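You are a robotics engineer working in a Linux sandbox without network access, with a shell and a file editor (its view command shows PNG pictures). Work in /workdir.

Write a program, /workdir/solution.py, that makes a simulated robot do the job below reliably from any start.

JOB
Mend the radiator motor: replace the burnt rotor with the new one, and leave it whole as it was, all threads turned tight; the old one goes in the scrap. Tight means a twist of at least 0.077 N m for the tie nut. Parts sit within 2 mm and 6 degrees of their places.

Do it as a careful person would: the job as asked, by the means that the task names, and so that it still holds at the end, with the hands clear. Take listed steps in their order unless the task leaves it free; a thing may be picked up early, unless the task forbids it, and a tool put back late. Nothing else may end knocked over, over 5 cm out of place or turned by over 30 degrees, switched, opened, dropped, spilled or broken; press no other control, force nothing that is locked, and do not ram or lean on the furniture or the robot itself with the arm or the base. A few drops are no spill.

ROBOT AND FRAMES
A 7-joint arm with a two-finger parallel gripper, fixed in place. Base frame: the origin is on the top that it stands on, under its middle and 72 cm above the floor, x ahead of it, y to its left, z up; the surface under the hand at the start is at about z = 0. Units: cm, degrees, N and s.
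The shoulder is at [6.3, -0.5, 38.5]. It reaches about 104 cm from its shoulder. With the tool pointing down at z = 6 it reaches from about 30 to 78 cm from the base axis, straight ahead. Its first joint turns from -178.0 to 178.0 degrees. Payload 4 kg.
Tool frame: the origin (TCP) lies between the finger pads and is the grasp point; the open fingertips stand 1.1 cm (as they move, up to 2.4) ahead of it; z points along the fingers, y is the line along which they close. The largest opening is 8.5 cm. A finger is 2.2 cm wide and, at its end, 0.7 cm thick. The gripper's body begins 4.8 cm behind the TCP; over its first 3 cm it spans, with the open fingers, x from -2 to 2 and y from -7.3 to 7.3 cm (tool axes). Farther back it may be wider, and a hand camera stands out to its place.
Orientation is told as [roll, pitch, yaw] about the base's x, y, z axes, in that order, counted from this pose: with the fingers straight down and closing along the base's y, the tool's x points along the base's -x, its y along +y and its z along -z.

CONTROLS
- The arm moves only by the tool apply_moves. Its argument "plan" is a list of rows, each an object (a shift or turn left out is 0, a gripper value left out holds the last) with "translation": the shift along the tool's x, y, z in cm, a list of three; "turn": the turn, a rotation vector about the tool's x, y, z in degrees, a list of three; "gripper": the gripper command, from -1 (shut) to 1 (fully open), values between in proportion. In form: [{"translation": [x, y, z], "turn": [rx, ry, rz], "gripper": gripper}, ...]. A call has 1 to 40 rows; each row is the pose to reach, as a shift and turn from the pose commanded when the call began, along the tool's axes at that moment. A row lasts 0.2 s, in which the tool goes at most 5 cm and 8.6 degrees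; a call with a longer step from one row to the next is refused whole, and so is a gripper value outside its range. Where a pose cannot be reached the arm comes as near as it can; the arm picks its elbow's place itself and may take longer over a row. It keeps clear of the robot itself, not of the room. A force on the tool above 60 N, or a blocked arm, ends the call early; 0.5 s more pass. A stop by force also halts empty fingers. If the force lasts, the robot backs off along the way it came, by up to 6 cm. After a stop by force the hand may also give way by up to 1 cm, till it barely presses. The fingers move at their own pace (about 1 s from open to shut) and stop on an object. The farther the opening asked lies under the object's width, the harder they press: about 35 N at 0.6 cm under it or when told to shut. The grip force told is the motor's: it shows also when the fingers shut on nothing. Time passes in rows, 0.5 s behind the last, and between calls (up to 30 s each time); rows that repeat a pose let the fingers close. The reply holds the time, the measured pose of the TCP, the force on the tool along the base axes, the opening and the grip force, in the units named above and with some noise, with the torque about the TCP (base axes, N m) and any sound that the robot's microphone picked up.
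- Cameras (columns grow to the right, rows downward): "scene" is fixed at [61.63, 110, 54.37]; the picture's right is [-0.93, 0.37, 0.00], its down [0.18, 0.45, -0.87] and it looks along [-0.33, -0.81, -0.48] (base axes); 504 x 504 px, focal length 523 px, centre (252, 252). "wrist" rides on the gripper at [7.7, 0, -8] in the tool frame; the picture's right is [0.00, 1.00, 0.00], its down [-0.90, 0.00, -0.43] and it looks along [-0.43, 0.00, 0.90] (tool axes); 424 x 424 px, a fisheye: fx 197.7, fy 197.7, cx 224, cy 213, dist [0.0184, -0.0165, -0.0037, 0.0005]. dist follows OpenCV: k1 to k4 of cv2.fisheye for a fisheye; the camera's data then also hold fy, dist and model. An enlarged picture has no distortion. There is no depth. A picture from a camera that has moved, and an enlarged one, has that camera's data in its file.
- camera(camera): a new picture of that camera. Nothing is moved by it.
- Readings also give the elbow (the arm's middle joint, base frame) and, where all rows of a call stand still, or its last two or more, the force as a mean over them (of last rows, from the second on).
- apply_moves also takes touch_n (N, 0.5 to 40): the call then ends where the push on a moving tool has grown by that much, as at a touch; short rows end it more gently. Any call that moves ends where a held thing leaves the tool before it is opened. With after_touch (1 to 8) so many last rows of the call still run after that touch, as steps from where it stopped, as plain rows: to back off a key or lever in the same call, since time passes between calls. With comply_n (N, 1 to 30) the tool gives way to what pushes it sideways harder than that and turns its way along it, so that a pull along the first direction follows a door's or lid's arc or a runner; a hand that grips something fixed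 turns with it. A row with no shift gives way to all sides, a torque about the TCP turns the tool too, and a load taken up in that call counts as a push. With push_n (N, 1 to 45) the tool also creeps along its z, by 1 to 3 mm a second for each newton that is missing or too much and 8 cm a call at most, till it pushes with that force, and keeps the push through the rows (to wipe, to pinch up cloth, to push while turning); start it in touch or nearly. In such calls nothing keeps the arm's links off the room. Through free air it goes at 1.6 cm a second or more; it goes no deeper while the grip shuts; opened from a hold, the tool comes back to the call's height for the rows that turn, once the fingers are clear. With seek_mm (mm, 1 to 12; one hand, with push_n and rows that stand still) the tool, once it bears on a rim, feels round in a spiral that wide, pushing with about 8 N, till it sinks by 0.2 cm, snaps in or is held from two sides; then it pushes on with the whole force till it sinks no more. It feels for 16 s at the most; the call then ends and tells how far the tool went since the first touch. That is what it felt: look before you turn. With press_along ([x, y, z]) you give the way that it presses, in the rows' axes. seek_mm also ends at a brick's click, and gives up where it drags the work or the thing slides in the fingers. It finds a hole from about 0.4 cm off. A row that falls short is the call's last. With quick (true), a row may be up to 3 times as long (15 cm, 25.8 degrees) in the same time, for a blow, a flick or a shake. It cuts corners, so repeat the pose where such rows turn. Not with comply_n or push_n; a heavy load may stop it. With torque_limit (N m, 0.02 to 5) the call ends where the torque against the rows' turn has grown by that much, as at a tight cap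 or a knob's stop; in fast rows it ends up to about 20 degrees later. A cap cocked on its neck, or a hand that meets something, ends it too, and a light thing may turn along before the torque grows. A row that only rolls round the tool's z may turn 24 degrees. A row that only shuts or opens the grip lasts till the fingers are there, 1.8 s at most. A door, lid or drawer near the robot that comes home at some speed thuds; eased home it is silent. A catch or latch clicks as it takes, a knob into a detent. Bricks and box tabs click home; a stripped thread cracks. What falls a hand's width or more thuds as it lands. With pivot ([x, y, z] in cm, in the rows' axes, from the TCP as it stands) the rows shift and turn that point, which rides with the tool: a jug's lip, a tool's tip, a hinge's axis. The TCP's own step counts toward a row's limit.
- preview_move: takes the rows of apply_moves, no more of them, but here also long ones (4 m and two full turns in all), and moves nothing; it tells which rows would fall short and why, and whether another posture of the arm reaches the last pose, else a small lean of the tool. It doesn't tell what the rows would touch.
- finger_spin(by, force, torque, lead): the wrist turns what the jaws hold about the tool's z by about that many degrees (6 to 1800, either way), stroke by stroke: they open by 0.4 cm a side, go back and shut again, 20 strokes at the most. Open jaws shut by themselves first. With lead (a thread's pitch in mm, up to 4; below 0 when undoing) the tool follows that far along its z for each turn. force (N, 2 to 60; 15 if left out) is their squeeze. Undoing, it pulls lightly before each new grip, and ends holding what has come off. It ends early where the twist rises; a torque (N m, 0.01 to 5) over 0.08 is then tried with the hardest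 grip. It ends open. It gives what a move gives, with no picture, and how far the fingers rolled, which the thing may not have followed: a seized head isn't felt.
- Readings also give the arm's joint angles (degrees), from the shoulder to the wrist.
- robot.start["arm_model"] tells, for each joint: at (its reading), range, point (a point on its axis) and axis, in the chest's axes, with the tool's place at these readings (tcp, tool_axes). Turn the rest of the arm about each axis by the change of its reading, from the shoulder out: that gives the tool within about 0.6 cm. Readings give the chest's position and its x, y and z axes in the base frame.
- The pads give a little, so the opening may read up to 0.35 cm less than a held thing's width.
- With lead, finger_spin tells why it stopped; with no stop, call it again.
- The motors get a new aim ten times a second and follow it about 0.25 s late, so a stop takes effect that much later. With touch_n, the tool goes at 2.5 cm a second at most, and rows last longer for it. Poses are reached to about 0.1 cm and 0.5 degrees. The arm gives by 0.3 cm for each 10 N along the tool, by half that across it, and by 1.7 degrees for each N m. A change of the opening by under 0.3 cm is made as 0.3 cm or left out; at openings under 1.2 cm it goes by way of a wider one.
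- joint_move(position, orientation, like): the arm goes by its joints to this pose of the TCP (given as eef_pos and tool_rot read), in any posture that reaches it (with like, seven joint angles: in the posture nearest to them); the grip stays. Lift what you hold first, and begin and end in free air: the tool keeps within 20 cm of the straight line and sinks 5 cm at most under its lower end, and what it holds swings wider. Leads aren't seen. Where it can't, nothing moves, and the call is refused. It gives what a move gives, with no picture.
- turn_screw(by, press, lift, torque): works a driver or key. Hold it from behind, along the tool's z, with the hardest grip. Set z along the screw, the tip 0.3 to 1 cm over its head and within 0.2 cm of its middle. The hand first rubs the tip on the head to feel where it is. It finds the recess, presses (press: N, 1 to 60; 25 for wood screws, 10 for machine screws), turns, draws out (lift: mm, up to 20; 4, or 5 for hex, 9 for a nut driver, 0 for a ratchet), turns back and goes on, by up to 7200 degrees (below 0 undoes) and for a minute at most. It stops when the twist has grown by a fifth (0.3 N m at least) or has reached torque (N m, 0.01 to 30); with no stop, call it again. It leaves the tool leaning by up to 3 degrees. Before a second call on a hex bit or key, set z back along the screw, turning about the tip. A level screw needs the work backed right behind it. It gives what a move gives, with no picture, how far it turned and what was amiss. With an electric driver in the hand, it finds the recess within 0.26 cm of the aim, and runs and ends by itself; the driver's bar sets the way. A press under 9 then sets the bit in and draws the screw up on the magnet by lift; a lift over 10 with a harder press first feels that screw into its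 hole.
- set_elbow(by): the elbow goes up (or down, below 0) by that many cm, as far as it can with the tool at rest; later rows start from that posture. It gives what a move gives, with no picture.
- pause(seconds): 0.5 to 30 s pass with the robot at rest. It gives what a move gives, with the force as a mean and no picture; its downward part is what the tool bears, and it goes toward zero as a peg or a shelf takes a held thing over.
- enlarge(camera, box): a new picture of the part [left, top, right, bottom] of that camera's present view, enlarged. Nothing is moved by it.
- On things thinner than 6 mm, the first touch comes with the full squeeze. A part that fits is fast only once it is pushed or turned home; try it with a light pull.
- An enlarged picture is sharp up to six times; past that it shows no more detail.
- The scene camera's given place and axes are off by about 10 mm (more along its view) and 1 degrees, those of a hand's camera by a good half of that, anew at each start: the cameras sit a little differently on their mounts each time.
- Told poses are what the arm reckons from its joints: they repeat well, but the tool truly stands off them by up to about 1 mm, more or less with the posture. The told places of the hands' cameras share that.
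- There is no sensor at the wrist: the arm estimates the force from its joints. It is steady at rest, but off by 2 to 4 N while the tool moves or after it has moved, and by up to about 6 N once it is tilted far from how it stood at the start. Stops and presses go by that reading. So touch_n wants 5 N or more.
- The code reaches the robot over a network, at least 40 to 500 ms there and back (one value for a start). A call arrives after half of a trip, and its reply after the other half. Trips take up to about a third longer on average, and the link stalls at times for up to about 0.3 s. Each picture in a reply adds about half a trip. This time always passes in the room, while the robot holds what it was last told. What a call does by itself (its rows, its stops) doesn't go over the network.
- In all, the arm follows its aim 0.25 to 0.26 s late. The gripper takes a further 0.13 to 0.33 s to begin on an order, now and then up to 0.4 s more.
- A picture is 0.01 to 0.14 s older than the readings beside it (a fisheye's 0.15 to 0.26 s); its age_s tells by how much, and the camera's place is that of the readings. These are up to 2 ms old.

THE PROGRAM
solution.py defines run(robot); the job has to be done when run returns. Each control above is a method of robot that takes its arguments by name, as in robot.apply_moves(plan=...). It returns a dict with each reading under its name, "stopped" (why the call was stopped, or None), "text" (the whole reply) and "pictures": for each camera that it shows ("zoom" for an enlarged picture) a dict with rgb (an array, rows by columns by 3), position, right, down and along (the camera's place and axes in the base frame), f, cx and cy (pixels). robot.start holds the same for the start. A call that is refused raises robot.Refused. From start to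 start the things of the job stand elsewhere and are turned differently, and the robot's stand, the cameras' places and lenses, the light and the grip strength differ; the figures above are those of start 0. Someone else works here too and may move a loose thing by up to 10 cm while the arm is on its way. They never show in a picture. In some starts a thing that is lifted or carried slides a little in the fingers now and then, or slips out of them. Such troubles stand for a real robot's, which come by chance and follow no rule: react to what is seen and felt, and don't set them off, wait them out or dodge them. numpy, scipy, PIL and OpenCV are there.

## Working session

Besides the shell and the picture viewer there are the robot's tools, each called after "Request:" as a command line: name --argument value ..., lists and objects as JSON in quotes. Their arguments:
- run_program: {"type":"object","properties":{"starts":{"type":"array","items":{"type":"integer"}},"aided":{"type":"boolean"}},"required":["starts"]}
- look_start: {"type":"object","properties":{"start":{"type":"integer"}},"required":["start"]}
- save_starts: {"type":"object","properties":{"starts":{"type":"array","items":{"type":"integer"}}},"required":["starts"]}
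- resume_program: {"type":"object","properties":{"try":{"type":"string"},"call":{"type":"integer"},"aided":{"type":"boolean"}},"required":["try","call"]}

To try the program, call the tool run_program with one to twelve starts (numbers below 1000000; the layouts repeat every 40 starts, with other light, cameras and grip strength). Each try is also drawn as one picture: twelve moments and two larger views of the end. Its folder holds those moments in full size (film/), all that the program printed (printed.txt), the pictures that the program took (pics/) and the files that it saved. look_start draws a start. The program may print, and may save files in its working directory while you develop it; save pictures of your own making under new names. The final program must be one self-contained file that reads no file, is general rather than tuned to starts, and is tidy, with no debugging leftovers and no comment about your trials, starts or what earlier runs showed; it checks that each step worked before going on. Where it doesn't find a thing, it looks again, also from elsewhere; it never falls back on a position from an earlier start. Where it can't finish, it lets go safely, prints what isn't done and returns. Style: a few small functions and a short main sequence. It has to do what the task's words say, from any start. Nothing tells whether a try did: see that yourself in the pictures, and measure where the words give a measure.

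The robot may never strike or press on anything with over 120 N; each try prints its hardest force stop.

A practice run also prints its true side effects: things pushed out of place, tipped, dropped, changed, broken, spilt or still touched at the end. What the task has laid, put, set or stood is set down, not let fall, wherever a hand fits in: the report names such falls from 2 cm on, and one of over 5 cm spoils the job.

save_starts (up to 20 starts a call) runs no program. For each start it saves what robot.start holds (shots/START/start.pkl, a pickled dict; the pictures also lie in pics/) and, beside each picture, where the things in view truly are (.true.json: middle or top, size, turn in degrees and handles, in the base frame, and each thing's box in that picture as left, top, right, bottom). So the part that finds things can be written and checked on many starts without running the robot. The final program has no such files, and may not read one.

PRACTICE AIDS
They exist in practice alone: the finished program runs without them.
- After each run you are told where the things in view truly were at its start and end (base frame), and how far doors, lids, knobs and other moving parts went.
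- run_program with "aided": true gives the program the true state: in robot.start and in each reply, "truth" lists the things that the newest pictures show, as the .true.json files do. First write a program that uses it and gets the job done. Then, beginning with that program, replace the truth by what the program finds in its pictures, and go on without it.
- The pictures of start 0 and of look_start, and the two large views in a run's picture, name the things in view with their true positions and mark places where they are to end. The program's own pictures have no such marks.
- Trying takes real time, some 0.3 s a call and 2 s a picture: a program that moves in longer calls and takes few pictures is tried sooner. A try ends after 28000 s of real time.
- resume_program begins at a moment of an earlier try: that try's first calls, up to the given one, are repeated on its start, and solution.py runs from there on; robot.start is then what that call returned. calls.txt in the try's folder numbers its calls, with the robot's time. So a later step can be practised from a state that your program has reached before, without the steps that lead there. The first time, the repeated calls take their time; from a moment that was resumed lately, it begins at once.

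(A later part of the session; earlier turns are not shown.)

```bash
cd /workdir && ls && cat build.sh && wc -l src/*.py && awk 'length>125' src/*.py; ls runs | tail -15
```

```text
build.sh
dat.py
dev.py
devdrop.py
devexp.py
e1.py
e10.py
e2.py
e3.py
e4.py
e5.py
e6.py
e7.py
e8.py
e9.py
ed.py
held.pkl
lay.py
lg.sh
lib0.py
lost.pkl
m0.npy
mont.py
mounts13.pkl
p1.py
p2.py
p3.py
pics
pr.sh
rec.py
recog.npy
recog.pkl
rect.py
runs
shots
solution.py
spots.sh
src
src_016
src_024
src_032
src_036
src_old
start0
t1.py
t10.py
t11.py
t12.py
t13.py
t14.py
t15.py
t16.py
t17.py
t18.py
t19.py
t2.py
t20.py
t21.py
t22.py
t23.py
t24.py
t25.py
t26.py
t27.py
t28.py
t29.py
t3.py
t30.py
t31.py
t32.py
t33.py
t34.py
t35.py
t36.py
t37.py
t38.py
t39.py
t4.py
t40.py
t41.py
t42.py
t5.py
t6.py
t7.py
t8.py
t9.py
v
vis.py
x1.py
x2.py
x3.py
x4.py
x5.py
# usage: build.sh [dev] [extra python line]
cat src/[a-z]_*.py > solution.py
if [ "$1" = dev ]; then cat dev.py >> solution.py; echo "$2" >> solution.py; fi
python -c "import solution" && rm -f log.txt; wc -l solution.py
  137 src/a_head.py
   85 src/b_parts.py
  160 src/c_view.py
  236 src/d_hand.py
  128 src/e_bench.py
  242 src/f_find.py
  245 src/g_job.py
 1233 total
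037_start49025
037_start50028
037_start51039
038_start52002
038_start53005
038_start54006
038_start55009
038_start56010
038_start57012
038_start58016
038_start59021
038_start60027
038_start61029
038_start62039
038_start63036
```

```bash
cd /workdir && cat src/a_head.py src/b_parts.py src/c_view.py
```

```text
"""Replaces the burnt rotor of the radiator motor.

Everything is found by fitting outlines to the edges in the hand camera's pictures. A part's frame
stands at the middle of its foot, z up. The motor's frame stands on the bench, x along its studs.
The hand's frame is the tool's turned over, so that its z points up too. Units: cm and degrees.
"""
from contextlib import contextmanager, suppress
from copy import deepcopy
from dataclasses import dataclass
from functools import cached_property
from itertools import chain, product
from operator import itemgetter

import cv2
import numpy as np
from scipy import ndimage
from scipy.optimize import least_squares
from scipy.spatial.transform import Rotation

UP = np.array([0.0, 0.0, 1.0])


class Trouble(Exception):
    """A step did not go as it should."""


# ---------------------------------------------------------------- geometry

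def wrap(angle, period=360.0):
    return (angle + period / 2) % period - period / 2


def heading(yaw):
    return np.array([np.cos(np.radians(yaw)), np.sin(np.radians(yaw)), 0.0])


def bearing(vector):
    return float(np.degrees(np.arctan2(vector[1], vector[0])))


def turned(vector):
    """The rotation matrix of a rotation vector."""
    return Rotation.from_rotvec(vector, degrees=True).as_matrix()


def turn_of(matrix):
    return Rotation.from_matrix(matrix).as_rotvec(degrees=True)


def apart(a, b):
    """The level distance between points."""
    return np.linalg.norm((np.asarray(a) - b)[..., :2], axis=-1)


class Pose:
    """A place and three axes: the columns of a matrix, or just a yaw."""

    def __init__(self, place, axes=0.0):
        self.place = np.array(place, float)
        self.axes = turned(UP * axes) if np.isscalar(axes) else np.array(axes, float)

    def __matmul__(self, other):
        if isinstance(other, Pose):
            return Pose(self @ other.place, self.axes @ other.axes)
        return np.asarray(other, float) @ self.axes.T + self.place

    def inverse(self):
        return Pose(-self.place @ self.axes, self.axes.T)

    def shifted(self, by):
        return Pose(self.place + by, self.axes)

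    def at_height(self, z):
        return self.shifted(UP * (z - self.z))

    def nudged(self, step):
        """Shifted by step[:3] and turned by step[3:], in its own axes."""
        return self @ Pose(step[:3], turned(step[3:]))

    @property
    def z(self):
        return float(self.place[2])

    @property
    def yaw(self):
        return bearing(self.axes[:, 0])

    @property
    def tilt(self):
        return float(np.degrees(np.arccos(np.clip(self.axes[2, 2], -1, 1))))


def spin(yaw):
    return Pose([0, 0, 0], yaw)


def lean(angle):
    """A turn about y; above 0 it tips the z axis toward x."""
    return Pose([0, 0, 0], turned([0, angle, 0]))


# An outline holds the edges of a thing, a row for each point on them: the point, the way that the
# edge runs there, and the side from which it shows. A side much longer than 1 marks a line on a round
# wall, which shows only where the view grazes it.

def circle(radius, z, x=0.0, count=40, outward=0.0, upward=1.0):
    a = np.linspace(0, 2 * np.pi, count, endpoint=False)
    c, s, zero = np.cos(a), np.sin(a), np.zeros(count)
    return np.column_stack([x + radius * c, radius * s, zero + z, -s, c, zero, outward * c, outward * s, zero + upward])


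def polygon(corners, z, per_side):
    corners, rows = np.array(corners, float), []
    for a, b in zip(corners, np.roll(corners, -1, axis=0)):
        along = (b - a) / np.linalg.norm(b - a)
        rows += [[*(a + (b - a) * t), z, *along, 0, *UP] for t in np.linspace(0.12, 0.88, per_side)]
    return np.array(rows)


def lozenge(radius, ear, reach, z):
    """The rim of a disc with two round ears at x = +-reach, joined by straight flanks."""
    bend = np.arccos((radius - ear) / reach)
    normal = np.r_[np.linspace(0.15, 0.9, 4) * bend, np.full(12, bend),
                   bend + np.linspace(0.1, 0.9, 6) * (np.pi / 2 - bend)]
    c, s = np.cos(normal), np.sin(normal)
    flank = np.r_[np.zeros(4), np.linspace(0.05, 0.95, 12) * reach * np.sin(bend), np.zeros(6)]
    on_ear = np.arange(len(normal)) < 16
    r = np.where(on_ear, ear, radius)
    x, y = on_ear * reach + r * c - flank * s, r * s + flank * c
    quarter = np.column_stack([x, y, 0 * c + z, -s, c, 0 * c, np.tile(UP, (len(c), 1))])
    return np.vstack([quarter * np.tile([i, j, 1], 3) for i in (1, -1) for j in (1, -1)])


def size_of(outline):
    return float(np.linalg.norm(outline[:, :2], axis=1).max())


# ---------------------------------------------------------------- the things of the job

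STUD_X, STUD_TOP = 5.7, 13.3
STUDS = (STUD_X, -STUD_X)
BASE_PLATE = (9.0, 6.5, 0.8)    # half its length, half its width, its height
TRAY_FLOOR, TRAY_RIM = 0.4, 4.0


def ears(z):
    """The rim and the two holes that the cover and the brush plate share."""
    return np.vstack([lozenge(4.6, 0.92, STUD_X, z)] + [circle(0.38, z, x, 12) for x in STUDS])


HEXAGON = polygon([heading(30 + 60 * k)[:2] * 0.693 for k in range(6)], 1.0, 8)
RIBS = [[*heading(30 + 60 * k)[:2] * 0.693, z, *UP, *heading(60 * (k + side))]
        for k in range(6) for side in (0, 1) for z in (0.3, 0.5, 0.7, 0.9)]
NUT_TOP = np.vstack([HEXAGON, circle(0.33, 1.0)])
NUT = np.vstack([NUT_TOP, np.column_stack([HEXAGON[:, :6], np.cross(HEXAGON[:, 3:6], UP)])[::2], RIBS,
                 circle(0.33, 0.0, upward=-1), circle(0.71, 0.0, upward=-1), circle(0.73, 0.02, outward=1, upward=0)])
COVER = ears(2.7)
WALL = [[*heading(yaw)[:2] * 0.9, z, *UP, *heading(yaw) * 7]
        for yaw in range(0, 360, 10) for z in np.linspace(0.15, 0.85, 7)]
SPACER = np.vstack([circle(0.895, 0.98), circle(0.62, 1.0), circle(0.895, 0.02, outward=1, upward=-0.05),
                    circle(0.895, 0.98, outward=1, upward=0), circle(0.55, 0.07, outward=-1, upward=-0.5), WALL])
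BRUSHES = [polygon([(spin(yaw) @ [x, y, 0])[:2] for x, y in ((1.5, -0.55), (2.72, -0.55), (2.72, 0.55), (1.5, 0.55))],
                   1.6, 3) for yaw in (45, 135, 225, 315)]
PLATE = np.vstack([ears(0.3)] + BRUSHES)
SHAFT = np.vstack([circle(0.36, 11.0), circle(0.5, 10.86)])
ROTOR = np.vstack([SHAFT[::2], circle(1.35, 9.2), circle(3.8, 6.3)])
TRAY = polygon([(8.5, 7), (-8.5, 7), (-8.5, -7), (8.5, -7)], TRAY_RIM, 20)

# Tints are log(red / green) and log(blue / green), counted from the bench's own.
BLUE, RED, BRASS, GREY, BROWN, COPPER = (-0.15, 0.36), (1.1, 0.07), (0.31, -0.33), (0.22, 0.07), (0.68, -0.26), (0.82, -0.6)


@dataclass(eq=False)
class Part:
    name: str
    outline: np.ndarray
    tint: tuple
    period: float           # the turn after which it looks the same; 0 if it is round
    height: float
    seat: tuple             # where its foot comes to rest, in the motor's frame
    entry: float            # the height of its foot at which it first meets the motor
    grip: float             # the height of the TCP over its foot
    width: float            # between the fingers
    tilts: tuple = (0,)     # the ways in which it is sought on the bench
    pose: Pose = None       # where it was last seen
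    held: Pose = None       # where it is in the hand's frame, while the hand has it

    @property
    def radius(self):
        return size_of(self.outline)

    @property
    def middle(self):
        return UP * self.height / 2

    @property
    def small(self):
        return self.radius < 1.0

    def rest(self, tilt):
        """The height of its middle over what it rests on."""
        return (self.width if on_side(tilt) else self.height) / 2


def on_side(tilt):
    return 45 < abs(tilt) < 135


def motor_parts():
    nuts = [Part(f"{which} tie nut", NUT, BRASS, 60, 1.0, (x, 0, 12.95), STUD_TOP, 2.68, 1.2, (0, 90, -90, 180))
            for which, x in zip(("first", "second"), STUDS)]
    cover = Part("end cover", COVER, GREY, 180, 4.2, (0, 0, 9.6), STUD_TOP, 5.3, 3.0)
    spacer = Part("spacer", SPACER, GREY, 0, 1.0, (0, 0, 10.8), 12.6, 2.68, 1.8, (0, 90, -90))
    plate = Part("brush plate", PLATE, BROWN, 180, 1.6, (0, 0, 9.3), STUD_TOP, 2.65, 5.4)
    rotors = [Part(f"{which} rotor", ROTOR, tint, 0, 11.0, (0, 0, 1.6), 5.2, 10.2, 2.7)
              for which, tint in (("burnt", GREY), ("new", COPPER))]
    return [*nuts, cover, spacer, plate, *rotors]


TIGHT_NUT = 12.3    # the height of a nut's foot when it is turned right down


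# ---------------------------------------------------------------- pictures

class View:
    """A picture with its camera. `mount` corrects the told place, in the camera's own axes."""

    def __init__(self, picture, mount=np.zeros(6)):
        self.picture = picture
        self.rgb = picture["rgb"].astype(np.float32)
        told = Pose(picture["position"], np.column_stack([picture[k] for k in ("right", "down", "along")]))
        self.camera = told.nudged(mount)
        self.focal = np.array([picture["f"], picture.get("fy", picture["f"])])
        self.centre = np.array([picture["cx"], picture["cy"]])
        self.usable = np.ones(self.rgb.shape[:2], np.uint8)

    def pixels(self, points):
        local = self.camera.inverse() @ points
        side, depth = local[..., :2], local[..., 2:]
        if self.picture.get("model") != "fisheye":
            return side / np.maximum(depth, 0.1) * self.focal + self.centre
        radius = np.linalg.norm(side, axis=-1, keepdims=True) + 1e-9
        angle = np.arctan2(radius, depth)
        bent = angle * (1 + sum(k * angle ** (2 * i + 2) for i, k in enumerate(self.picture["dist"])))
        return np.where(angle < 1.12, side / radius * bent, 1e3) * self.focal + self.centre

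    def pixel_size(self, point):
        return float(np.linalg.norm(point - self.camera.place) / self.focal[0])

    def hide(self, corners):
        """Leaves out what lies behind the body with these corners."""
        cv2.fillConvexPoly(self.usable, cv2.convexHull(np.clip(self.pixels(corners), -9999, 9999).astype(np.int32)), 0)

    def sample(self, image, pixels, how=cv2.INTER_LINEAR):
        pixels = np.clip(pixels - 0.5, -9, 9999).astype(np.float32)
        return cv2.remap(image, pixels[..., 0], pixels[..., 1], how)

    def shows(self, pixels):
        return self.sample(self.usable, pixels, cv2.INTER_NEAREST) > 0

    def facing(self, outline, pose):
        """The rows of an outline that are turned toward the camera."""
        sight = (pose.inverse() @ self.camera.place) - outline[:, :3]
        slant = (sight * outline[:, 6:]).sum(1) / np.linalg.norm(np.cross(sight, outline[:, 3:6]), axis=1)
        return outline[(slant > 0) & (slant < 1.2)]

    def shadow(self, outline, pose, plane):
        """An outline as cast from the camera on a level plane: its points, and normals that cancel an edge's angle."""
        outline, eye = self.facing(outline, pose), self.camera.place - plane.place
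        rays = pose @ np.array([outline[:, :3], outline[:, :3] + 0.02 * outline[:, 3:6]]) - self.camera.place
        points, ahead = (eye - rays * eye[2] / rays[..., 2:])[..., :2]
        return points, -np.exp(-2j * np.angle((ahead - points) @ [1, 1j])).astype(np.complex64)

    def flatten(self, plane, cells, cell):
        """The xy plane of a pose as seen square on, and where it shows; the first index runs along x."""
        pixels = self.pixels(plane @ grid(cells, cell))
        blur = np.clip(0.4 * cell / self.pixel_size(plane.place), 0.3, 6)
        return self.sample(cv2.GaussianBlur(self.rgb, (0, 0), float(blur)), pixels), self.shows(pixels)

    @cached_property
    def bench_colour(self):
        everywhere = chroma(cv2.blur(self.rgb, (5, 5))).reshape(-1, 2)
        greenish = everywhere[(everywhere[:, 0] < -0.02) & (everywhere[:, 1] < -0.02)]
        return np.median(greenish, axis=0) if len(greenish) else np.nan

    def tints_at(self, points):
        return chroma(self.sample(cv2.blur(self.rgb, (3, 3)), self.pixels(points)[None]))[0] - self.bench_colour

    def tints(self, plane, cells, cell):
        """The tints on the xy plane of a pose; not a number where it doesn't show."""
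        image, shown = self.flatten(plane, cells, cell)
        return np.where(shown[..., None], chroma(cv2.GaussianBlur(image, (0, 0), 0.7)) - self.bench_colour, np.nan)


def grid(cells, cell):
    steps = np.arange(-cells, cells + 1) * cell
    return np.stack(np.meshgrid(steps, steps, [0.0], indexing="ij"), -1)[:, :, 0]


def chroma(image):
    logs = np.log(image + 6)
    return logs[..., [0, 2]] - logs[..., [1]]


def tinted(tints, tint, margin):
    return np.linalg.norm(tints - tint, axis=-1) < margin


def peaks(scores, width, least):
    """The indices of the local maxima above `least`, the highest first."""
    found = np.argwhere((scores == ndimage.maximum_filter(scores, width)) & (scores > least))
    return sorted(map(tuple, found), key=lambda index: -scores[index])


def edge_field(image, shown):
    """Edges as complex numbers: a strength from 0 to 1, and twice the angle of the normal."""
    smooth = cv2.GaussianBlur(np.sqrt(image + 4), (0, 0), 0.8)
    along_x, along_y = np.gradient(smooth, axis=(0, 1))
    field = ((along_x + 1j * along_y) ** 2).sum(-1)
    field = field / (np.abs(field) + 0.06) * ndimage.binary_erosion(shown, iterations=2)
    return ndimage.gaussian_filter(field, 0.6).astype(np.complex64)


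def match(view, outline, near, doubt, turn):
    """Slides the outline level, up to `doubt` and `turn` from the pose `near`: (best pose, score up to 1)."""
    middle = Pose(near @ view.facing(outline, near)[:, :3].mean(0))
    cell = 2 * view.pixel_size(middle.place)
    turns = np.linspace(-turn, turn, 1 + 2 * int(np.ceil(np.radians(turn) * size_of(outline) / cell / 1.5)))
    poses = [middle @ spin(yaw) @ middle.inverse() @ near for yaw in turns]
    shadows = [view.shadow(outline, pose, middle) for pose in poses]
    span, rim = int(doubt / cell), int(max(np.abs(points).max() for points, _ in shadows) / cell) + 2
    field, best = edge_field(*view.flatten(middle, span + rim, cell)), (near, -1.0)
    for pose, (points, normals) in zip(poses, shadows):
        score = sum((field[i:i + 2 * span + 1, j:j + 2 * span + 1] * normal).real
                    for (i, j), normal in zip(np.rint(points / cell).astype(int) + rim, normals)) / len(points)
        i, j = np.unravel_index(score.argmax(), score.shape)
        if score[i, j] > best[1]:
            best = (pose.shifted([(i - span) * cell, (j - span) * cell, 0]), float(score[i, j]))
    return best


def edge_points(view, outline, pose, reach):
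    """Seeks the real edge across each outline point: (model points, edge pixels, normals, weights)."""
    pixels = view.pixels(pose @ outline[:, :3])
    tangents = view.pixels(pose @ (outline[:, :3] + 0.02 * outline[:, 3:6])) - pixels
    tangents /= np.linalg.norm(tangents, axis=1, keepdims=True) + 1e-9
    normals = tangents[:, ::-1] * [1, -1]
    steps = np.arange(-reach - 2, reach + 2.01, 0.5)
    lines = pixels[:, None] + steps[None, :, None] * normals[:, None]
    profile = np.mean([view.sample(view.rgb, lines + k * tangents[:, None]) for k in range(-2, 3)], axis=0)
    slope = np.linalg.norm(ndimage.gaussian_filter1d(profile, 1.5, axis=1, order=1), axis=2) * 2
    crest = (slope[:, 1:-1] >= slope[:, :-2]) & (slope[:, 1:-1] > slope[:, 2:])
    merit = crest * np.minimum(slope[:, 1:-1], 25) * np.exp(-0.5 * (steps[1:-1] / (0.6 * reach)) ** 2)
    rows, k = np.arange(len(pixels)), merit.argmax(1) + 1
    left, top, right = slope[rows, k - 1], slope[rows, k], slope[rows, k + 1]
    offset = steps[k] + 0.25 * (left - right) / np.minimum(left - 2 * top + right, -1e-6)
    good = (merit.max(1) > 1.0) & (top > 2.5) & view.shows(lines).all(1)
    return outline[good, :3], (pixels + offset[:, None] * normals)[good], normals[good], np.minimum(top / 8, 1)[good]


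def refine(view, outline, pose, slack):
    """Fits the outline to the edges: (pose, share of the outline that lies on an edge).

    `slack` tells how far the pose may stray in height, in tilt and in yaw; 0 holds it fixed.
    """
    outline, step = view.facing(outline, pose), np.zeros(6)
    middle = Pose(pose @ outline[:, :3].mean(0))

    def moved(free):
        return middle.nudged(free * [1, 1, slack[0], slack[1], slack[1], slack[2]]) @ middle.inverse() @ pose

    def misfit(free, points, pixels, normals, weights):
        gaps = ((view.pixels(moved(free) @ points) - pixels) * normals).sum(1)
        return np.r_[gaps * weights, free]

    for reach in (6, 4, 2.5, 2.5):
        found = edge_points(view, outline, moved(step), reach)
        fit = least_squares(misfit, step, bounds=(-3, 3), args=found, loss="cauchy", f_scale=reach / 4)
        step = fit.x
    return moved(step), float((np.abs(fit.fun[:-6]) < 1.0).sum() / len(outline))
```

```bash
cd /workdir && cat src/d_hand.py src/e_bench.py
```

```text
# ---------------------------------------------------------------- the hand

TURNED_OVER = np.diag([-1.0, 1.0, -1.0])
SHOULDER = np.array([6.0, 0.0, 38.5])
UPPER_ARM, FOREARM, WRIST = 42.08, 31.43, 30.96
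JOINT_RANGES = np.array([(-172, 172), (-120, 120), (-170, 170), (12, 145), (-170, 170), (-30, 111), (-170, 170)])
FULLY_OPEN = 8.5
CLEAR = 17.5        # the height at which fingertips and carried things cross the bench in a move by the joints
OVER_STUDS = 14.4   # and in a straight move


def posture(pose):
    """The joint angles that give a pose of the hand, with the elbow on top."""
    def corner(a, b, across):
        return np.degrees(np.arccos(np.clip((a * a + b * b - across * across) / (2 * a * b), -1, 1)))

    wrist = pose @ (UP * WRIST) - SHOULDER
    span = np.linalg.norm(wrist)
    elbow = 180 - corner(UPPER_ARM, FOREARM, span)
    shoulder = np.degrees(np.arccos(wrist[2] / span)) - corner(UPPER_ARM, span, FOREARM)
    forearm = (spin(bearing(wrist)) @ lean(shoulder + elbow)).axes
    a, b, c = Rotation.from_matrix(forearm.T @ pose.axes @ TURNED_OVER).as_euler("ZYZ", degrees=True)
    if abs(a) > 90:
        a, b, c = wrap(a + 180), -b, c + 180
    return np.array([bearing(wrist), shoulder, 0, elbow, -a, b, wrap(180 - c)])


def strain(pose):
    """For each joint, 0 in the middle of its range and 1 at its end."""
    ranges = JOINT_RANGES.copy()
    if pose.tilt > 8:
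        ranges[5, 0] = 8    # with the wrist straight, a leaning hand would swing the elbow out
    return np.abs(posture(pose) - ranges.mean(1)) / np.diff(ranges)[:, 0] * 2


def finger_boxes(opening):
    """The spans along x, y and z of the boxes that hold the two fingers."""
    half = opening / 2
    tip = 3.3 - np.sqrt(5.715 ** 2 - (half - 0.62) ** 2)
    boxes = [(1.15, 0.0, 0.75, 0.0, 4.0), (1.2, 0.3, 1.6, 1.8, 6.0), (2.0, 0.0, 3.2, 4.5, 7.0)]
    return [[(-x, x), (side * (half + inner), side * (half + outer)), (tip + low, tip + high)]
            for x, inner, outer, low, high in boxes for side in (1, -1)]


def hand_points(opening):
    """Points that fill the fingers, their links, the things that are mounted on the hand, and the wrist."""
    links = 6.0 + 0.16 * opening
    boxes = finger_boxes(opening) + [[(-2, 2), (-links, links), (5.5, 9)], [(-10.2, -4), (-1.5, 1.5), (7.3, 12.5)],
                                     [(-8.2, -3.5), (-4.9, 4.9), (13, 17)], [(3.5, 5.7), (-1.8, 1.8), (8.2, 12.6)]]
    points = [(x, y, z) for xs, ys, zs in boxes for z in zs
              for x, y in product(*(np.linspace(a, b, 2 + int(abs(b - a) / 1.7)) for a, b in (xs, ys)))]
    return np.vstack([points] + [circle(4.0 if z < 20 else 4.7, z, count=14)[:, :3] for z in np.arange(9.5, 35, 2)])


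def swept_points(opening):
    """Points that the hand fills as it grips, backs out and looks at a part."""
    return np.vstack([hand_points(opening) + way for way in ([0, 0, 0], [0, 0, 2], [2.5, 0, 4.3])])


class Hand:
    """The robot's hand: `pose` is where it is measured, `aim` where it was told to be."""

    def __init__(self, robot):
        self.robot, self.part, self.mount, self.bench_colour = robot, None, np.zeros(6), None
        self.note(robot.start)
        self.aim = self.first_pose = self.pose
        self.troubled = []

    def note(self, reply):
        """Takes in the readings of a reply, and tells why the call was stopped."""
        self.pose = Pose(reply["eef_pos"], Rotation.from_euler("xyz", reply["tool_rot"], degrees=True).as_matrix())
        self.opening, self.joints = reply["grip_width"], reply["joint angles"]
        if reply["stopped"]:
            self.aim = self.pose
        if self.part and self.opening < self.part.width - 0.45:
            part = self.release()
            part.pose = Pose(part.pose.place, part.pose.yaw).at_height(0)
            raise Trouble(f"the {part.name} has left the fingers")
        return reply["stopped"] or ""

    def release(self):
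        part, self.part = self.part, None
        part.pose, part.held = self.pose @ part.held, None
        return part

    @contextmanager
    def trying(self, goal):
        """Keeps a goal in mind if there is trouble on the way to it."""
        self.troubled.append(goal)
        yield
        self.troubled.pop()

    def troubles_at(self, goal):
        ways = [goal.inverse() @ other for other in self.troubled]
        return sum(apart(way.place, 0) < 2 and np.linalg.norm(turn_of(way.axes)) < 10 for way in ways)

    def rows(self, poses):
        ways = [self.aim.inverse() @ pose for pose in poses]
        return [{"translation": (TURNED_OVER @ way.place).tolist(), "turn": (TURNED_OVER @ turn_of(way.axes)).tolist()}
                for way in ways]

    def move(self, goal, step=4.0, touch=None):
        """Goes straight to the goal. With `touch`, tells whether it met something on the way."""
        start, way = self.aim, self.aim.inverse() @ goal
        way = np.r_[way.place, turn_of(way.axes)]
        count = int(np.clip(np.ceil(max(np.linalg.norm(way[:3]) / step, np.linalg.norm(way[3:]) / 8)), 1, 39))
        plan = self.rows([start.nudged(way * min(k / count, 1)) for k in range(1, count + 2)])
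        stopped = self.note(self.robot.apply_moves(plan=plan, **({"touch_n": touch} if touch else {})))
        if "as was asked" in stopped:
            line = goal.place - start.place
            self.aim = goal.shifted(line * ((self.pose.place - goal.place) @ line) / (line @ line + 1e-9))
            return True
        if not stopped and np.linalg.norm(self.pose.place - goal.place) > 0.5:
            stopped = self.note(self.robot.pause(seconds=1.5))     # a stretched arm sways
        if stopped or np.linalg.norm(self.pose.place - goal.place) > 1.0:
            self.aim = self.pose
            raise Trouble(f"the arm did not reach its goal ({stopped or 'it fell short'})")
        self.aim = goal
        return False

    def approach(self, goal):
        """Goes gently to a goal where it should meet nothing."""
        if self.move(goal, step=0.5, touch=12) or self.pose.z > goal.z + 0.35:
            raise Trouble("the hand met something on its way")

    def route(self, goal, height):
        """The legs of a way up to a height, across and down to the goal; it turns the way that the wrist allows."""
        start, end = (pose.at_height(max(height, pose.z)) for pose in (self.aim, goal))
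        roll = posture(end)[6] - self.joints[6]
        turn = roll + wrap(end.yaw - start.yaw - roll)
        shift, tip = end.place - start.place, turn_of(start.axes.T @ turned(-UP * turn) @ end.axes)
        count = int(np.ceil(max(abs(turn) / 50, np.linalg.norm(tip) / 20, np.linalg.norm(shift) / 20)))
        legs = [Pose(start.place + shift * t, turned(UP * turn * t) @ start.axes @ turned(tip * t))
                for t in np.linspace(0, 1, count + 1)]
        return legs[int(start.z == self.aim.z):] + [goal] * (goal.z < end.z)

    def follow(self, legs):
        """Goes leg by leg. The elbow swings out as the hand turns, so it is put back on top."""
        for leg in legs:
            self.move(leg, step=2.0 if self.part.outline is ROTOR else 4.0)
            if abs(self.joints[2]) > 15 and abs(self.joints[6]) < 150:
                self.note(self.robot.set_elbow(by=30))

    def carry(self, goals):
        """Takes the held part to one of the goals, if it can in a straight move just over the studs; tells to which."""
        if not goals:
            raise Trouble(f"there is no place within reach for the {self.part.name}")
        goals = sorted(goals, key=self.troubles_at)
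        for goal in goals:
            legs = self.route(goal, OVER_STUDS + self.part.grip)
            if not legs or "would fall short" not in self.robot.preview_move(plan=self.rows(legs)):
                with self.trying(goal):
                    self.follow(legs)
                return goal
        with self.trying(goals[0]):
            self.fly(goals[0])
        return goals[0]

    def rise(self):
        """Goes straight up till the fingers and their load are clear of everything."""
        lowest = CLEAR + (self.part.grip if self.part else 2.4)
        if self.aim.z < lowest - 0.3:
            self.move(self.aim.at_height(lowest))
        return lowest

    def swing(self, goal):
        """Goes to the goal by the joints; tells whether there was a way."""
        angles = Rotation.from_matrix(goal.axes).as_euler("xyz", degrees=True).tolist()
        try:
            reply = self.robot.joint_move(position=goal.place.tolist(), orientation=angles, like=posture(goal).tolist())
        except self.robot.Refused:
            return False
        if self.note(reply):
            raise Trouble("the arm was stopped on its way")
        self.aim = goal
        return True

    def fly(self, goal):
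        """Goes up, across by the joints, and down to the goal."""
        height = max(goal.z, self.rise())
        choices = [goal.at_height(height + more) for more in (0, 5, 12)]
        if not any(self.swing(above) for above in choices if strain(above).max() < 1):
            raise Trouble("a place is out of the arm's reach")
        if goal.z < self.aim.z:
            self.approach(goal)
        else:
            self.move(goal)

    def lower(self, z):
        """Goes straight down till the held part bears; tells by how much the hand is still above the height z."""
        for touch in (6, 8, 11):
            if self.aim.z > z + 1.2:
                self.move(self.aim.at_height(z + 0.8), step=0.45, touch=touch)
            self.move(self.aim.at_height(z - 0.3), step=0.15, touch=touch)
            if self.pose.z < z + 0.15:
                break
        return self.pose.z - z

    def feel_for_hole(self):
        self.note(self.robot.apply_moves(plan=[{}] * 2, push_n=8, seek_mm=3))
        self.aim = self.pose

    def grip(self, opening):
        command = float(np.clip(2 * opening / FULLY_OPEN - 1, -1, 1))
        self.note(self.robot.apply_moves(plan=[{"gripper": command}] * 2))

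    def twist(self, by, **more):
        """Turns a nut along its thread, and tells why that stopped."""
        stopped = self.note(self.robot.finger_spin(by=by, force=25, lead=float(np.sign(by)), **more))
        self.aim = self.pose
        return stopped

    def view(self, picture):
        view = View(picture, self.mount)
        for box in finger_boxes(self.opening):
            view.hide(self.pose @ list(product(*box)))
        return view

    def look(self):
        view = self.view(self.robot.camera(camera="wrist")["pictures"]["wrist"])
        self.bench_colour = view.bench_colour
        return view

    def zoom(self, point, radius):
        """An enlarged picture of what lies within `radius` of the point."""
        wide = View(self.robot.start["pictures"]["wrist"], self.mount)
        point = self.first_pose @ (self.pose.inverse() @ point)
        size = wide.rgb.shape[0]
        half = int(np.clip(radius / wide.pixel_size(point), size / 12, size / 3))
        u, v = np.clip(wide.pixels(point), half, size - half).astype(int).tolist()
        reply = self.robot.enlarge(camera="wrist", box=[u - half, v - half, u + half, v + half])
        view = self.view(reply["pictures"]["zoom"])
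        view.bench_colour = self.bench_colour
        return view


# ---------------------------------------------------------------- the bench

SURVEY_HEIGHT = 38.0
TALL, OFF_BENCH = 30.0, 6.0     # the most that an unknown thing is taken to stand, and the height taken beyond the bench
VICE_BLOCKS = ((6.1, 3.1, 3.3), (6.2, 1.8, 5.3))    # half length, half width, top
MOTOR_COLUMNS = ((0, 4.6, 12.3), (0, 1.5, 13.8), (4.5, 1.8, 12.3), (STUD_X, 0.9, STUD_TOP))     # x, r, top
ROTOR_COLUMNS = ((5.0, 8.5), (2.6, 10.0), (1.7, 11.8))     # r and top, with a margin


class Survey:
    """The bench round the motor as a grid: where it is `bare`, the `heights` that things may have, and their `least`."""
    CELLS, CELL = 130, 0.4

    def __init__(self, view, motor):
        self.view, self.motor = view, motor
        self.points = motor @ grid(self.CELLS, self.CELL)
        self.tints = view.tints(motor, self.CELLS, self.CELL)
        self.bare = ndimage.binary_opening(tinted(self.tints, (0, 0), 0.11), iterations=2)
        if self.bare.mean() < 0.02:
            raise Trouble("the bench does not show")
        hull = cv2.convexHull(cv2.findNonZero(self.bare.astype(np.uint8)))
        bench = cv2.fillConvexPoly(np.zeros(self.bare.shape, np.uint8), hull, 1) > 0
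        self.from_edge = ndimage.distance_transform_edt(bench) * self.CELL
        self.heights = np.where(bench, np.where(ndimage.binary_opening(bench & ~self.bare), TALL, 0.0), OFF_BENCH)
        self.heights[ndimage.binary_dilation(tinted(self.tints, RED, 0.45), iterations=2)] = TRAY_RIM + 0.5
        self.heights[self.shadow(motor.place, 7.3, STUD_TOP) | self.shadow(motor.place, 11.8, 0)] = BASE_PLATE[2]
        for *reach, top in VICE_BLOCKS:
            self.heights[(np.abs(grid(self.CELLS, self.CELL))[..., :2] < reach).all(-1)] = top
        for (x, radius, height), side in product(MOTOR_COLUMNS, (1, -1)):
            self.reserve(motor @ [side * x, 0, 0], radius, height)
        self.motor_heights = np.where(self.heights < TALL, self.heights, 0) * (apart(self.points, motor.place) < 8.5)
        self.least = np.zeros_like(self.heights)

    def shadow(self, place, radius, height):
        """The cells that something of this size hides."""
        eye = self.view.camera.place
        rays = [self.points + (eye - self.points) * z / eye[2] for z in np.linspace(0, height, 6)]
        return (np.min([apart(ray, place) for ray in rays], axis=0) < radius) & ~self.bare

    def know(self, place, radius, height):
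        """Tells that what shows at a place is a thing of this size."""
        shadow = self.shadow(place, radius, height)
        self.heights[shadow] = np.maximum(self.motor_heights[shadow], height + 0.3)
        self.least[shadow & (self.motor_heights == 0)] = 0

    def size_up(self):
        """Unknown things may rise from their edges like a steep roof; big ones do so for sure from their near edge."""
        unknown = self.heights == TALL
        inward, labels = ndimage.distance_transform_edt(unknown) * self.CELL, ndimage.label(unknown)[0]
        big = unknown & (np.bincount(labels.ravel())[labels] * self.CELL ** 2 > 220)
        eye = self.view.camera.place
        toward = (eye - self.points) / (apart(self.points, eye)[..., None] + 1e-9)
        behind = big * sum(self.read(big, self.points + toward * step) for step in range(1, 16))
        self.least = np.maximum(np.minimum(self.motor_heights, 9.3) - 1.0, 1.8 * behind)
        self.heights[unknown] = np.clip(3.5 + 2.5 * inward, self.least, TALL)[unknown]

    def reserve(self, place, radius, height):
        taken = apart(self.points, place) < radius
        self.bare[taken] = False
        self.heights[taken] = np.maximum(self.heights[taken], height)

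    def read(self, table, points):
        index = np.rint((self.motor.inverse() @ points)[..., :2] / self.CELL).astype(int)
        index = np.clip(index, -self.CELLS, self.CELLS) + self.CELLS
        return table[index[..., 0], index[..., 1]]

    def depths(self, heights, points):
        """How deep the points lie in things of these heights, or in a margin round them."""
        return np.maximum(self.read(ndimage.maximum_filter(heights, 5), points) - points[..., 2], 0)

    def by_ease(self, poses, opening, cost):
        """Those poses of the hand that the arm reaches and that leave it room; the roomiest and cheapest first."""
        points, costs = swept_points(opening), {}
        for pose in poses:
            strains = np.maximum(strain(pose), strain(pose.at_height(max(pose.z, 20) + 6)))
            filled = pose @ points
            if strains.max() < 0.97 and (filled[:, 2] > self.read(self.least, filled)).all():
                crowding = 0.05 * self.depths(self.heights, filled).sum() + 2 * self.depths(self.motor_heights, filled).max()
                contact = sum(weight * np.clip(self.read(heights, filled) - filled[:, 2], 0, 1).max()
                              for weight, heights in ((3, self.heights), (10, self.motor_heights)))
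                costs[pose] = crowding + contact + (strains ** 4).sum() + 3 * (strains[6] > 0.9) + cost(pose)
        return sorted(costs, key=costs.get)

    def free_spots(self, part, stance, held, start):
        """Poses of the hand that set a part down: best with room round it, away from the edge and near the pose `start`.

        `stance` is the pose of the hand over a spot at the origin, `held` that of the part in the hand.
        """
        spots = self.points[::3, self.CELLS - 54:self.CELLS + 55:3].reshape(-1, 3)
        spots = spots[(apart(spots, self.motor.place) < 40) & (np.abs(apart(spots, SHOULDER) - 49.5) < 16.5)]
        room = ndimage.distance_transform_edt(self.bare) * self.CELL
        hand = np.vstack([pose @ swept_points(part.width + 2) for pose in (stance, Pose(UP * part.grip))])
        footprint = np.vstack([stance @ held @ part.outline[::3, :3], hand[hand[:, 2] < 1.5]])
        worths = {}
        for facing in (spin(start.yaw + turn) for turn in range(-150, 181, 30)):
            margin = self.read(room, spots[:, None] + facing @ footprint).min(1)
            free, margin = spots[margin > 0.8], margin[margin > 0.8]
            crowding = self.depths(self.heights, free[:, None] + facing @ hand[hand[:, 2] < TALL][::2]).sum(1)
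            worth = (np.minimum(margin, 2.5) + 0.17 * np.minimum(self.read(self.from_edge, free), 16)
                     - 0.12 * apart(free, start.place) - 0.25 * crowding)
            for index in np.argsort(-worth)[:40]:
                pose = (facing @ stance).shifted(free[index])
                if strain(pose).max() < 0.88:
                    worths[pose] = worth[index] - 0.008 * abs(posture(pose)[6] - posture(start)[6])
                    break
        return sorted(worths, key=worths.get, reverse=True)


def blue_places(view):
    """Where a picture shows something blue standing on the bench, as the motor's vice is."""
    plane = Pose(SHOULDER * [1, 1, 0] + UP)
    tints = view.tints(plane, 80, 1.0)
    blue = ndimage.gaussian_filter(tinted(tints, BLUE, 0.2).astype(float), 4)
    green = ndimage.uniform_filter(tinted(tints, (0, 0), 0.12).astype(float), 40)
    points = plane @ grid(80, 1.0)
    scores = blue * green * (np.abs(apart(points, SHOULDER) - 50) < 22)
    return [points[index] for index in peaks(scores, 15, 0.02)]


def blobs(view, centre, reach, part):
    """Patches of the part's tint and size on the level of a point, within `reach` of it: (clearness, place)."""
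    cell = 0.3 if part.radius > 2 else 0.12
    cells, width = int(reach / cell), 0.55 * part.radius / cell
    marked = tinted(view.tints(Pose(centre), cells, cell), part.tint, 0.2).astype(float)
    scores = ndimage.gaussian_filter(marked, width) - ndimage.gaussian_filter(marked, 2 * width)
    return [(scores[index], centre + grid(cells, cell)[index]) for index in peaks(scores, int(4 * width), 0.07)]
```

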